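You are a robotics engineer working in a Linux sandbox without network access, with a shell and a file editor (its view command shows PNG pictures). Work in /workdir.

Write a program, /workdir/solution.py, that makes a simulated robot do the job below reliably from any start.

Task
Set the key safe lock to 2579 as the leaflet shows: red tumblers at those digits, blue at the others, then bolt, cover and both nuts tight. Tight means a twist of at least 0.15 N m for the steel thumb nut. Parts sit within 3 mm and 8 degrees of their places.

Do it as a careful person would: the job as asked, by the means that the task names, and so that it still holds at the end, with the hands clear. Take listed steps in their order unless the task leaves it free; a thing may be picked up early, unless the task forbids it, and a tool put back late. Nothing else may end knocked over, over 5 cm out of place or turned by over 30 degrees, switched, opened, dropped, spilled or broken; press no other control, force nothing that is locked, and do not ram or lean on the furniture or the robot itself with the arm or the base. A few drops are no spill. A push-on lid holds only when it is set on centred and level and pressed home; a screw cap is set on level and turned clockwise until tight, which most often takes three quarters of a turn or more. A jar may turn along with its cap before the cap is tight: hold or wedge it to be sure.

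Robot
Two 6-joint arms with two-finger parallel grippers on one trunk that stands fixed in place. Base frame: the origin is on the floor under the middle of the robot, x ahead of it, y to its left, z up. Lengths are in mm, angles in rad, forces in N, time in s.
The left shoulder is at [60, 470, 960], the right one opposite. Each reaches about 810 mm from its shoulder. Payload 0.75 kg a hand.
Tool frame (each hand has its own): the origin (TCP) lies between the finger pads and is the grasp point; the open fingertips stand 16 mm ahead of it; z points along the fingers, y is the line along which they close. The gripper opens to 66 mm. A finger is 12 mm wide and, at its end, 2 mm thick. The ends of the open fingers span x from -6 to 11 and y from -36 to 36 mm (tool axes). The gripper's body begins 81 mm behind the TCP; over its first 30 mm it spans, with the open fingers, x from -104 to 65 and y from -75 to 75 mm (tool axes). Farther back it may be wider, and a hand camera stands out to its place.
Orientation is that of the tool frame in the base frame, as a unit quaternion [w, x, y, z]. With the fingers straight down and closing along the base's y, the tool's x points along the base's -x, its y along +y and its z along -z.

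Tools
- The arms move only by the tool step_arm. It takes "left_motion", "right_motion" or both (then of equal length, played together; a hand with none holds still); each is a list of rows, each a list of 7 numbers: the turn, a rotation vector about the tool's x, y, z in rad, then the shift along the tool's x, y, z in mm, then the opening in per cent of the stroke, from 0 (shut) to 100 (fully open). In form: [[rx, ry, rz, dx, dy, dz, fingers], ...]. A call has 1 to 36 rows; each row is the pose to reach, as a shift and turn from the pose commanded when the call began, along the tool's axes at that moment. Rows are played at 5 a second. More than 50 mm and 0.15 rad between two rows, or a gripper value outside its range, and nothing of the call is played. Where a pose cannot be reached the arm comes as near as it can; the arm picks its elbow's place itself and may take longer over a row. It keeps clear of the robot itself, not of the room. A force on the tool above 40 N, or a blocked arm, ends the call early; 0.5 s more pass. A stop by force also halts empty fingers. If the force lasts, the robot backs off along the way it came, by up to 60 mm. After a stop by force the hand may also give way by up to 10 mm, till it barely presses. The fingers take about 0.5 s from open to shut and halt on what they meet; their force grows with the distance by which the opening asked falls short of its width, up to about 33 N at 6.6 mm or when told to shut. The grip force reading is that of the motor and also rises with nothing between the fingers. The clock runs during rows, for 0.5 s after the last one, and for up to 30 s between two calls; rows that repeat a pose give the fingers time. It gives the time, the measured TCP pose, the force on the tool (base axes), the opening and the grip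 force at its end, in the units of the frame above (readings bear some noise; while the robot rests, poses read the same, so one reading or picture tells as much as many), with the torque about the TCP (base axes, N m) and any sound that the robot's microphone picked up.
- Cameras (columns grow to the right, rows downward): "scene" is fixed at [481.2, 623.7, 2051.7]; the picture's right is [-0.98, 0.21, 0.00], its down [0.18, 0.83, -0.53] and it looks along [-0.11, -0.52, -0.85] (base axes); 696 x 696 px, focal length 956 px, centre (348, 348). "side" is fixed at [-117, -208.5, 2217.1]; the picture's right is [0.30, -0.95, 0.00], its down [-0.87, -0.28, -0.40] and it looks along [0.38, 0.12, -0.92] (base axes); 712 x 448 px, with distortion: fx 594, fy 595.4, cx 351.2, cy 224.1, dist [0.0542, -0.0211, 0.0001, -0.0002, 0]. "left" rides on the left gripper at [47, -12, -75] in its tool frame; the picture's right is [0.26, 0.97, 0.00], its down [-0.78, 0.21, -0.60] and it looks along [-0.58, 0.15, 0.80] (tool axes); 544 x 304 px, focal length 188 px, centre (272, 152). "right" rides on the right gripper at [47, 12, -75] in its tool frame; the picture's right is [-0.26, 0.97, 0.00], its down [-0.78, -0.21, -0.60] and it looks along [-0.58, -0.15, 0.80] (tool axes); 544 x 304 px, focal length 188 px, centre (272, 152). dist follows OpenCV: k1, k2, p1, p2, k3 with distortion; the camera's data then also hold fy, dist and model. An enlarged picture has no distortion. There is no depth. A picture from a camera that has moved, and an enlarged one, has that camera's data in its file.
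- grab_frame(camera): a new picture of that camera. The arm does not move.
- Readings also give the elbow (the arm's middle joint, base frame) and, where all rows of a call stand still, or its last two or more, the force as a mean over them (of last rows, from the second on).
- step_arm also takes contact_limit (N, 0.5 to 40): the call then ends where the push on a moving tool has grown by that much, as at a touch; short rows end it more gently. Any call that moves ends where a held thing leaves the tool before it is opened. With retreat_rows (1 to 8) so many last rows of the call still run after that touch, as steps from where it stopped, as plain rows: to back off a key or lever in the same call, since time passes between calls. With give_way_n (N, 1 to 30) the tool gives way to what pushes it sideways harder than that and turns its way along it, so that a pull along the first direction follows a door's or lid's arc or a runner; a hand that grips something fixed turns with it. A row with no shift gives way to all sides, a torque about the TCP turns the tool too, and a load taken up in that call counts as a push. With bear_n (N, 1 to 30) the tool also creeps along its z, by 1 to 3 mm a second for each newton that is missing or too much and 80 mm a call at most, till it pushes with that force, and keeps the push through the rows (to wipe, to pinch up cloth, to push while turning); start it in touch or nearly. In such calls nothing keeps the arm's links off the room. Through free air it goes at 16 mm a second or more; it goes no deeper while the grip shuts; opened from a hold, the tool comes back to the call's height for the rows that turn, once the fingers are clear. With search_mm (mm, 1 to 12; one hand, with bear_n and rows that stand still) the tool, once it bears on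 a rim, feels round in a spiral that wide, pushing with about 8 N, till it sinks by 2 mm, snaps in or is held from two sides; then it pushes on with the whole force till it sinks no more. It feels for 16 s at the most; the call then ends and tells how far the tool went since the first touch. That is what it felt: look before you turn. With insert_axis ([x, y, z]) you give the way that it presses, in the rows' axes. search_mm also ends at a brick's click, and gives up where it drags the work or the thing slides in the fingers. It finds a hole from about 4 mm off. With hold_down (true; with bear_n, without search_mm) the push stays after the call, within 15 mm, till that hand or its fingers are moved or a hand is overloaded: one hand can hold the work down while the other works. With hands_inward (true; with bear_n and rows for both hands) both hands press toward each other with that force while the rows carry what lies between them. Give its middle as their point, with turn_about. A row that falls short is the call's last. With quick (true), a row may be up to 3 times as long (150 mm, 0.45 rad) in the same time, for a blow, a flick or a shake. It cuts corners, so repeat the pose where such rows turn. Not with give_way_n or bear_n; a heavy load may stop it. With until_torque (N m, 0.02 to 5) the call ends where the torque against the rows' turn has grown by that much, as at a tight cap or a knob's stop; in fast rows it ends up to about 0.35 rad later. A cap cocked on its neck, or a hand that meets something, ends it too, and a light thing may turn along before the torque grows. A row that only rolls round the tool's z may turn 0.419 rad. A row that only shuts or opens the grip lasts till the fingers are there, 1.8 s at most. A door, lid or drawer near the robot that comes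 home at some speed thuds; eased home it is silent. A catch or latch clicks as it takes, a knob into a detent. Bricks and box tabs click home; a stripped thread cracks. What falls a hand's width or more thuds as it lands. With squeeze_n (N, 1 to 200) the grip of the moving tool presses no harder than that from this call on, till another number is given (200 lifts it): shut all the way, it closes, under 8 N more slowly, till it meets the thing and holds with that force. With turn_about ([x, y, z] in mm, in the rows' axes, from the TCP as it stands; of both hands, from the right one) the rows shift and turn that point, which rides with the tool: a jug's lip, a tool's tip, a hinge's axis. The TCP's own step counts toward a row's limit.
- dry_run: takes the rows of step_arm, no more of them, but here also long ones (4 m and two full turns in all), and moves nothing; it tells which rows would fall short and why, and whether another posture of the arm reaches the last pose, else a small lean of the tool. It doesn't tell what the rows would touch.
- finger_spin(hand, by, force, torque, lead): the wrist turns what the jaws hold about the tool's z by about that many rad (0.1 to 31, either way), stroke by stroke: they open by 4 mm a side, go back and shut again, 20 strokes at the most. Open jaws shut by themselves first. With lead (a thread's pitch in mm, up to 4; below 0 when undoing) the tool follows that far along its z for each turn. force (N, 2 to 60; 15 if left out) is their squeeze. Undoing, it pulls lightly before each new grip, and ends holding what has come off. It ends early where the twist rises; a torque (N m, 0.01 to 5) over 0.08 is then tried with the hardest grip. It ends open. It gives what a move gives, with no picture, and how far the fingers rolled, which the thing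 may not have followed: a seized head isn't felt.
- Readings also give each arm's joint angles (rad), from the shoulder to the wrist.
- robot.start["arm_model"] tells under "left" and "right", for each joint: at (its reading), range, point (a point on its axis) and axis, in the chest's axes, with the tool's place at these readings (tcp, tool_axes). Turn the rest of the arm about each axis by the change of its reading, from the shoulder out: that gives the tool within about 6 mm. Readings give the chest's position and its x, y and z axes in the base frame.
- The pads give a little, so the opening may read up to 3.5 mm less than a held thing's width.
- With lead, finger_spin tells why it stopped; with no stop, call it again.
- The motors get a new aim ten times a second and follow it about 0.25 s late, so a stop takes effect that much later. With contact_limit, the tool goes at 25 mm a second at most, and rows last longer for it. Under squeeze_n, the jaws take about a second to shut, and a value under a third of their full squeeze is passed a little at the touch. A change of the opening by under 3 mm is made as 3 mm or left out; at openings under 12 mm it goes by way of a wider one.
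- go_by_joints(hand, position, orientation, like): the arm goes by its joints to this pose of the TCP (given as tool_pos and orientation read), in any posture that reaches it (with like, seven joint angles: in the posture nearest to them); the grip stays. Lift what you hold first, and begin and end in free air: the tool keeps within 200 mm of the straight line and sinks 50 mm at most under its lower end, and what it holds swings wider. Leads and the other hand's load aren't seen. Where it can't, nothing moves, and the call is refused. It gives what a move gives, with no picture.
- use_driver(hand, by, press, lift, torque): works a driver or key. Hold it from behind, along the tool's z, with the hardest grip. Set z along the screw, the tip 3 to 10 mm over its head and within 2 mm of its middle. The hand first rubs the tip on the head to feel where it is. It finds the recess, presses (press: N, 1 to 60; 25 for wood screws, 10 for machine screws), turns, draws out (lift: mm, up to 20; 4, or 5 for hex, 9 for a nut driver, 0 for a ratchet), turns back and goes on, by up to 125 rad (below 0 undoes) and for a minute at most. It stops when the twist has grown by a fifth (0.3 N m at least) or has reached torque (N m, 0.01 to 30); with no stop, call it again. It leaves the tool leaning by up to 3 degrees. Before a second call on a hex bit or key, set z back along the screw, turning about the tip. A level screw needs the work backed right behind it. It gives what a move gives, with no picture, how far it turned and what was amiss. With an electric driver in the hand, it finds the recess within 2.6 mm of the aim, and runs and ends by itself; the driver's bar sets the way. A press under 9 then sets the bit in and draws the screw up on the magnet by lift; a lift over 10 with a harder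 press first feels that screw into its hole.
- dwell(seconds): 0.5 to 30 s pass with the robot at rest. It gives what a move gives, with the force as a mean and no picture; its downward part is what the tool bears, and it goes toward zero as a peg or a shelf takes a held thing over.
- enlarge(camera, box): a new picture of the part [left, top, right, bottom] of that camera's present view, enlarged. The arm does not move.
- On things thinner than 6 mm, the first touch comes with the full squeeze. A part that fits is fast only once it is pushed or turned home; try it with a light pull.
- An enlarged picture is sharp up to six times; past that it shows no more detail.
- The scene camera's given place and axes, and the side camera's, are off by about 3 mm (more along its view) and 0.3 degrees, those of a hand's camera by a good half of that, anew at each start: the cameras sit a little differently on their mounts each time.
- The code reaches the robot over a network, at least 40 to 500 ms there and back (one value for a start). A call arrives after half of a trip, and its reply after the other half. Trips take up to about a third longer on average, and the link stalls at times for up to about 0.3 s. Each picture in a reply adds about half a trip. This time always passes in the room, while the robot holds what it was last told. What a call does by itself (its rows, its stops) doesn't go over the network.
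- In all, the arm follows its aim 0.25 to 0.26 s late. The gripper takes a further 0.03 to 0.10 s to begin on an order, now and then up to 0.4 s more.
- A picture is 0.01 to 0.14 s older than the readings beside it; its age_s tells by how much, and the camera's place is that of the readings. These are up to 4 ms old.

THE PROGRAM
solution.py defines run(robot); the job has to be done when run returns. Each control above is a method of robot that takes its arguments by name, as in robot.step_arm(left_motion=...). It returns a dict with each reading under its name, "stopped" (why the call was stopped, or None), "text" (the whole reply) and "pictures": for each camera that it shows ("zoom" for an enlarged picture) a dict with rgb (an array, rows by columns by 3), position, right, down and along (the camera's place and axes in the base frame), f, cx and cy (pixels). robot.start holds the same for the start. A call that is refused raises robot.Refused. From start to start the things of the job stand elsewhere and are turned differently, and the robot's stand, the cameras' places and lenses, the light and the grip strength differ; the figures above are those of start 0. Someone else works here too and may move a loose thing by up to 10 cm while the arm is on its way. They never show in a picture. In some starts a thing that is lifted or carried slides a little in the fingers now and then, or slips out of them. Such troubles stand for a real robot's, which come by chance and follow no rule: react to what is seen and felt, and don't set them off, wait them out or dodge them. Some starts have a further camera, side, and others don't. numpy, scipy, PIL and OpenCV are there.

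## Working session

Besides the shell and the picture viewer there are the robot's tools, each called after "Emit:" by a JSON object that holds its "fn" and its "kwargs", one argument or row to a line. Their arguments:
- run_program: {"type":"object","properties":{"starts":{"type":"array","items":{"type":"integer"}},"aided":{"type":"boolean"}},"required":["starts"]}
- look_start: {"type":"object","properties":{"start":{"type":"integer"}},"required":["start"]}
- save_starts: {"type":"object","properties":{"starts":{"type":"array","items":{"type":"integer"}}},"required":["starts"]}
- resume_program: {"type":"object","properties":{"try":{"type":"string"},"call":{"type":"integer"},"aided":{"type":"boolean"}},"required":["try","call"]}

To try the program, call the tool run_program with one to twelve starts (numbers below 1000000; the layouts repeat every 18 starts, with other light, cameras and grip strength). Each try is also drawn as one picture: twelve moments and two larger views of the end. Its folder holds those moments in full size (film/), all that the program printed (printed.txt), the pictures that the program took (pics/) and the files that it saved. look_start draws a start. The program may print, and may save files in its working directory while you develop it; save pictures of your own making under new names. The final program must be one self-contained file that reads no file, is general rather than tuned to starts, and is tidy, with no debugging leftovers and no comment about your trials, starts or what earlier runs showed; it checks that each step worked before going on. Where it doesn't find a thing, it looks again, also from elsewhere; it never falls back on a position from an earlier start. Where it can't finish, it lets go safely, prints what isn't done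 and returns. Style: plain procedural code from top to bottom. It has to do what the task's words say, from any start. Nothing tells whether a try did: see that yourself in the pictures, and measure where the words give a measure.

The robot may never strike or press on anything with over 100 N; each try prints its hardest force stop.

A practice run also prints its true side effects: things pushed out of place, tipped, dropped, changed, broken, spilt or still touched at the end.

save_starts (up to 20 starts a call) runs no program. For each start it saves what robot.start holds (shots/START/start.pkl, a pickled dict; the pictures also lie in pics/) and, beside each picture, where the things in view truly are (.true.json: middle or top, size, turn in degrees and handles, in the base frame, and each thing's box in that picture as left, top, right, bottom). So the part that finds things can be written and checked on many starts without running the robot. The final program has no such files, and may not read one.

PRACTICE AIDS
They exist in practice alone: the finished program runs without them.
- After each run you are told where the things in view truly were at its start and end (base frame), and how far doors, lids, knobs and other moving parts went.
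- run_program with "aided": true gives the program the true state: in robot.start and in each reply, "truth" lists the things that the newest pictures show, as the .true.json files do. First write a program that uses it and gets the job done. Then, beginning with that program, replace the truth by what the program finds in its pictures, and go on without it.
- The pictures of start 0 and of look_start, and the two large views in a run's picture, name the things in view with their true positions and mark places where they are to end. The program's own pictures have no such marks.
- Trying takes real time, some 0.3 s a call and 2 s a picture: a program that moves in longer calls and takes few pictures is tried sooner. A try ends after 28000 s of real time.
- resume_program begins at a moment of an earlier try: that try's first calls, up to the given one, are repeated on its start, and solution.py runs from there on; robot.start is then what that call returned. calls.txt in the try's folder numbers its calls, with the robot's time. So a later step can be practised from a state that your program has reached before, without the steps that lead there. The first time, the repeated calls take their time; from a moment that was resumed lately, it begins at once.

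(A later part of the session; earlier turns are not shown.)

View /workdir/v/a.png

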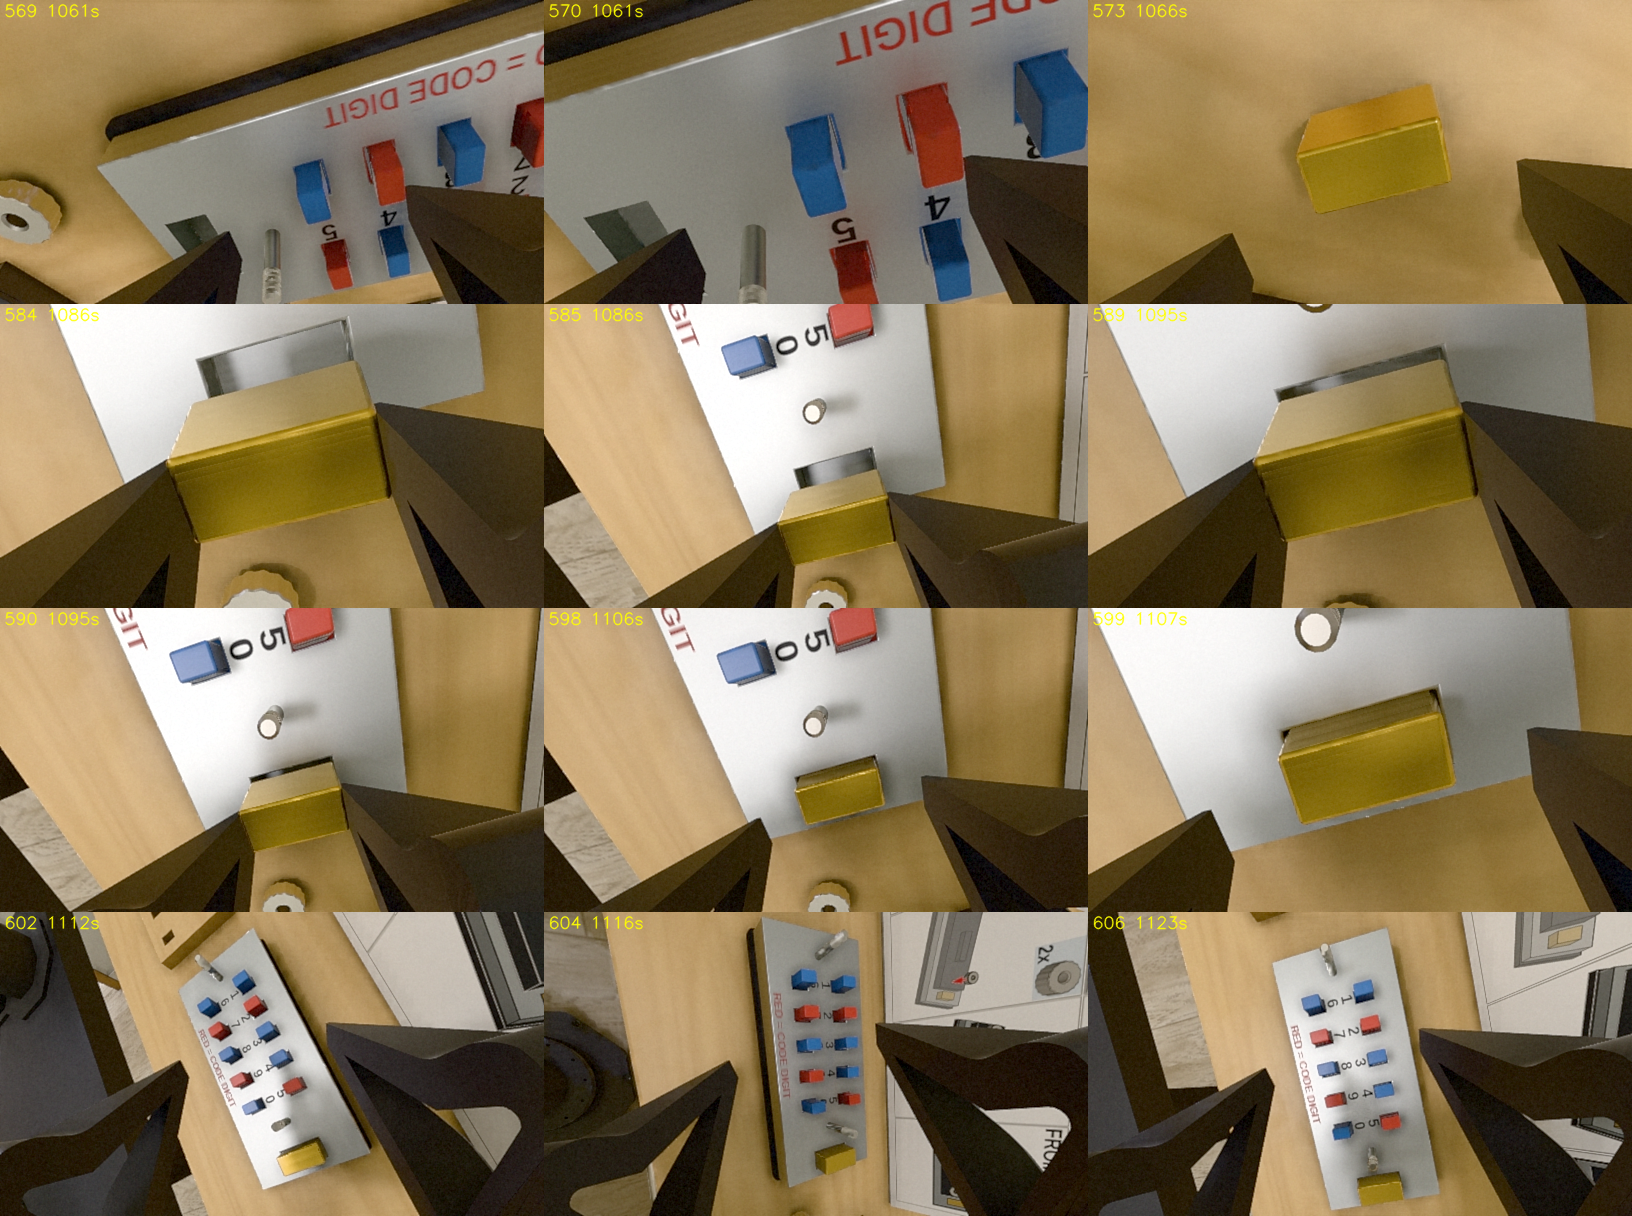

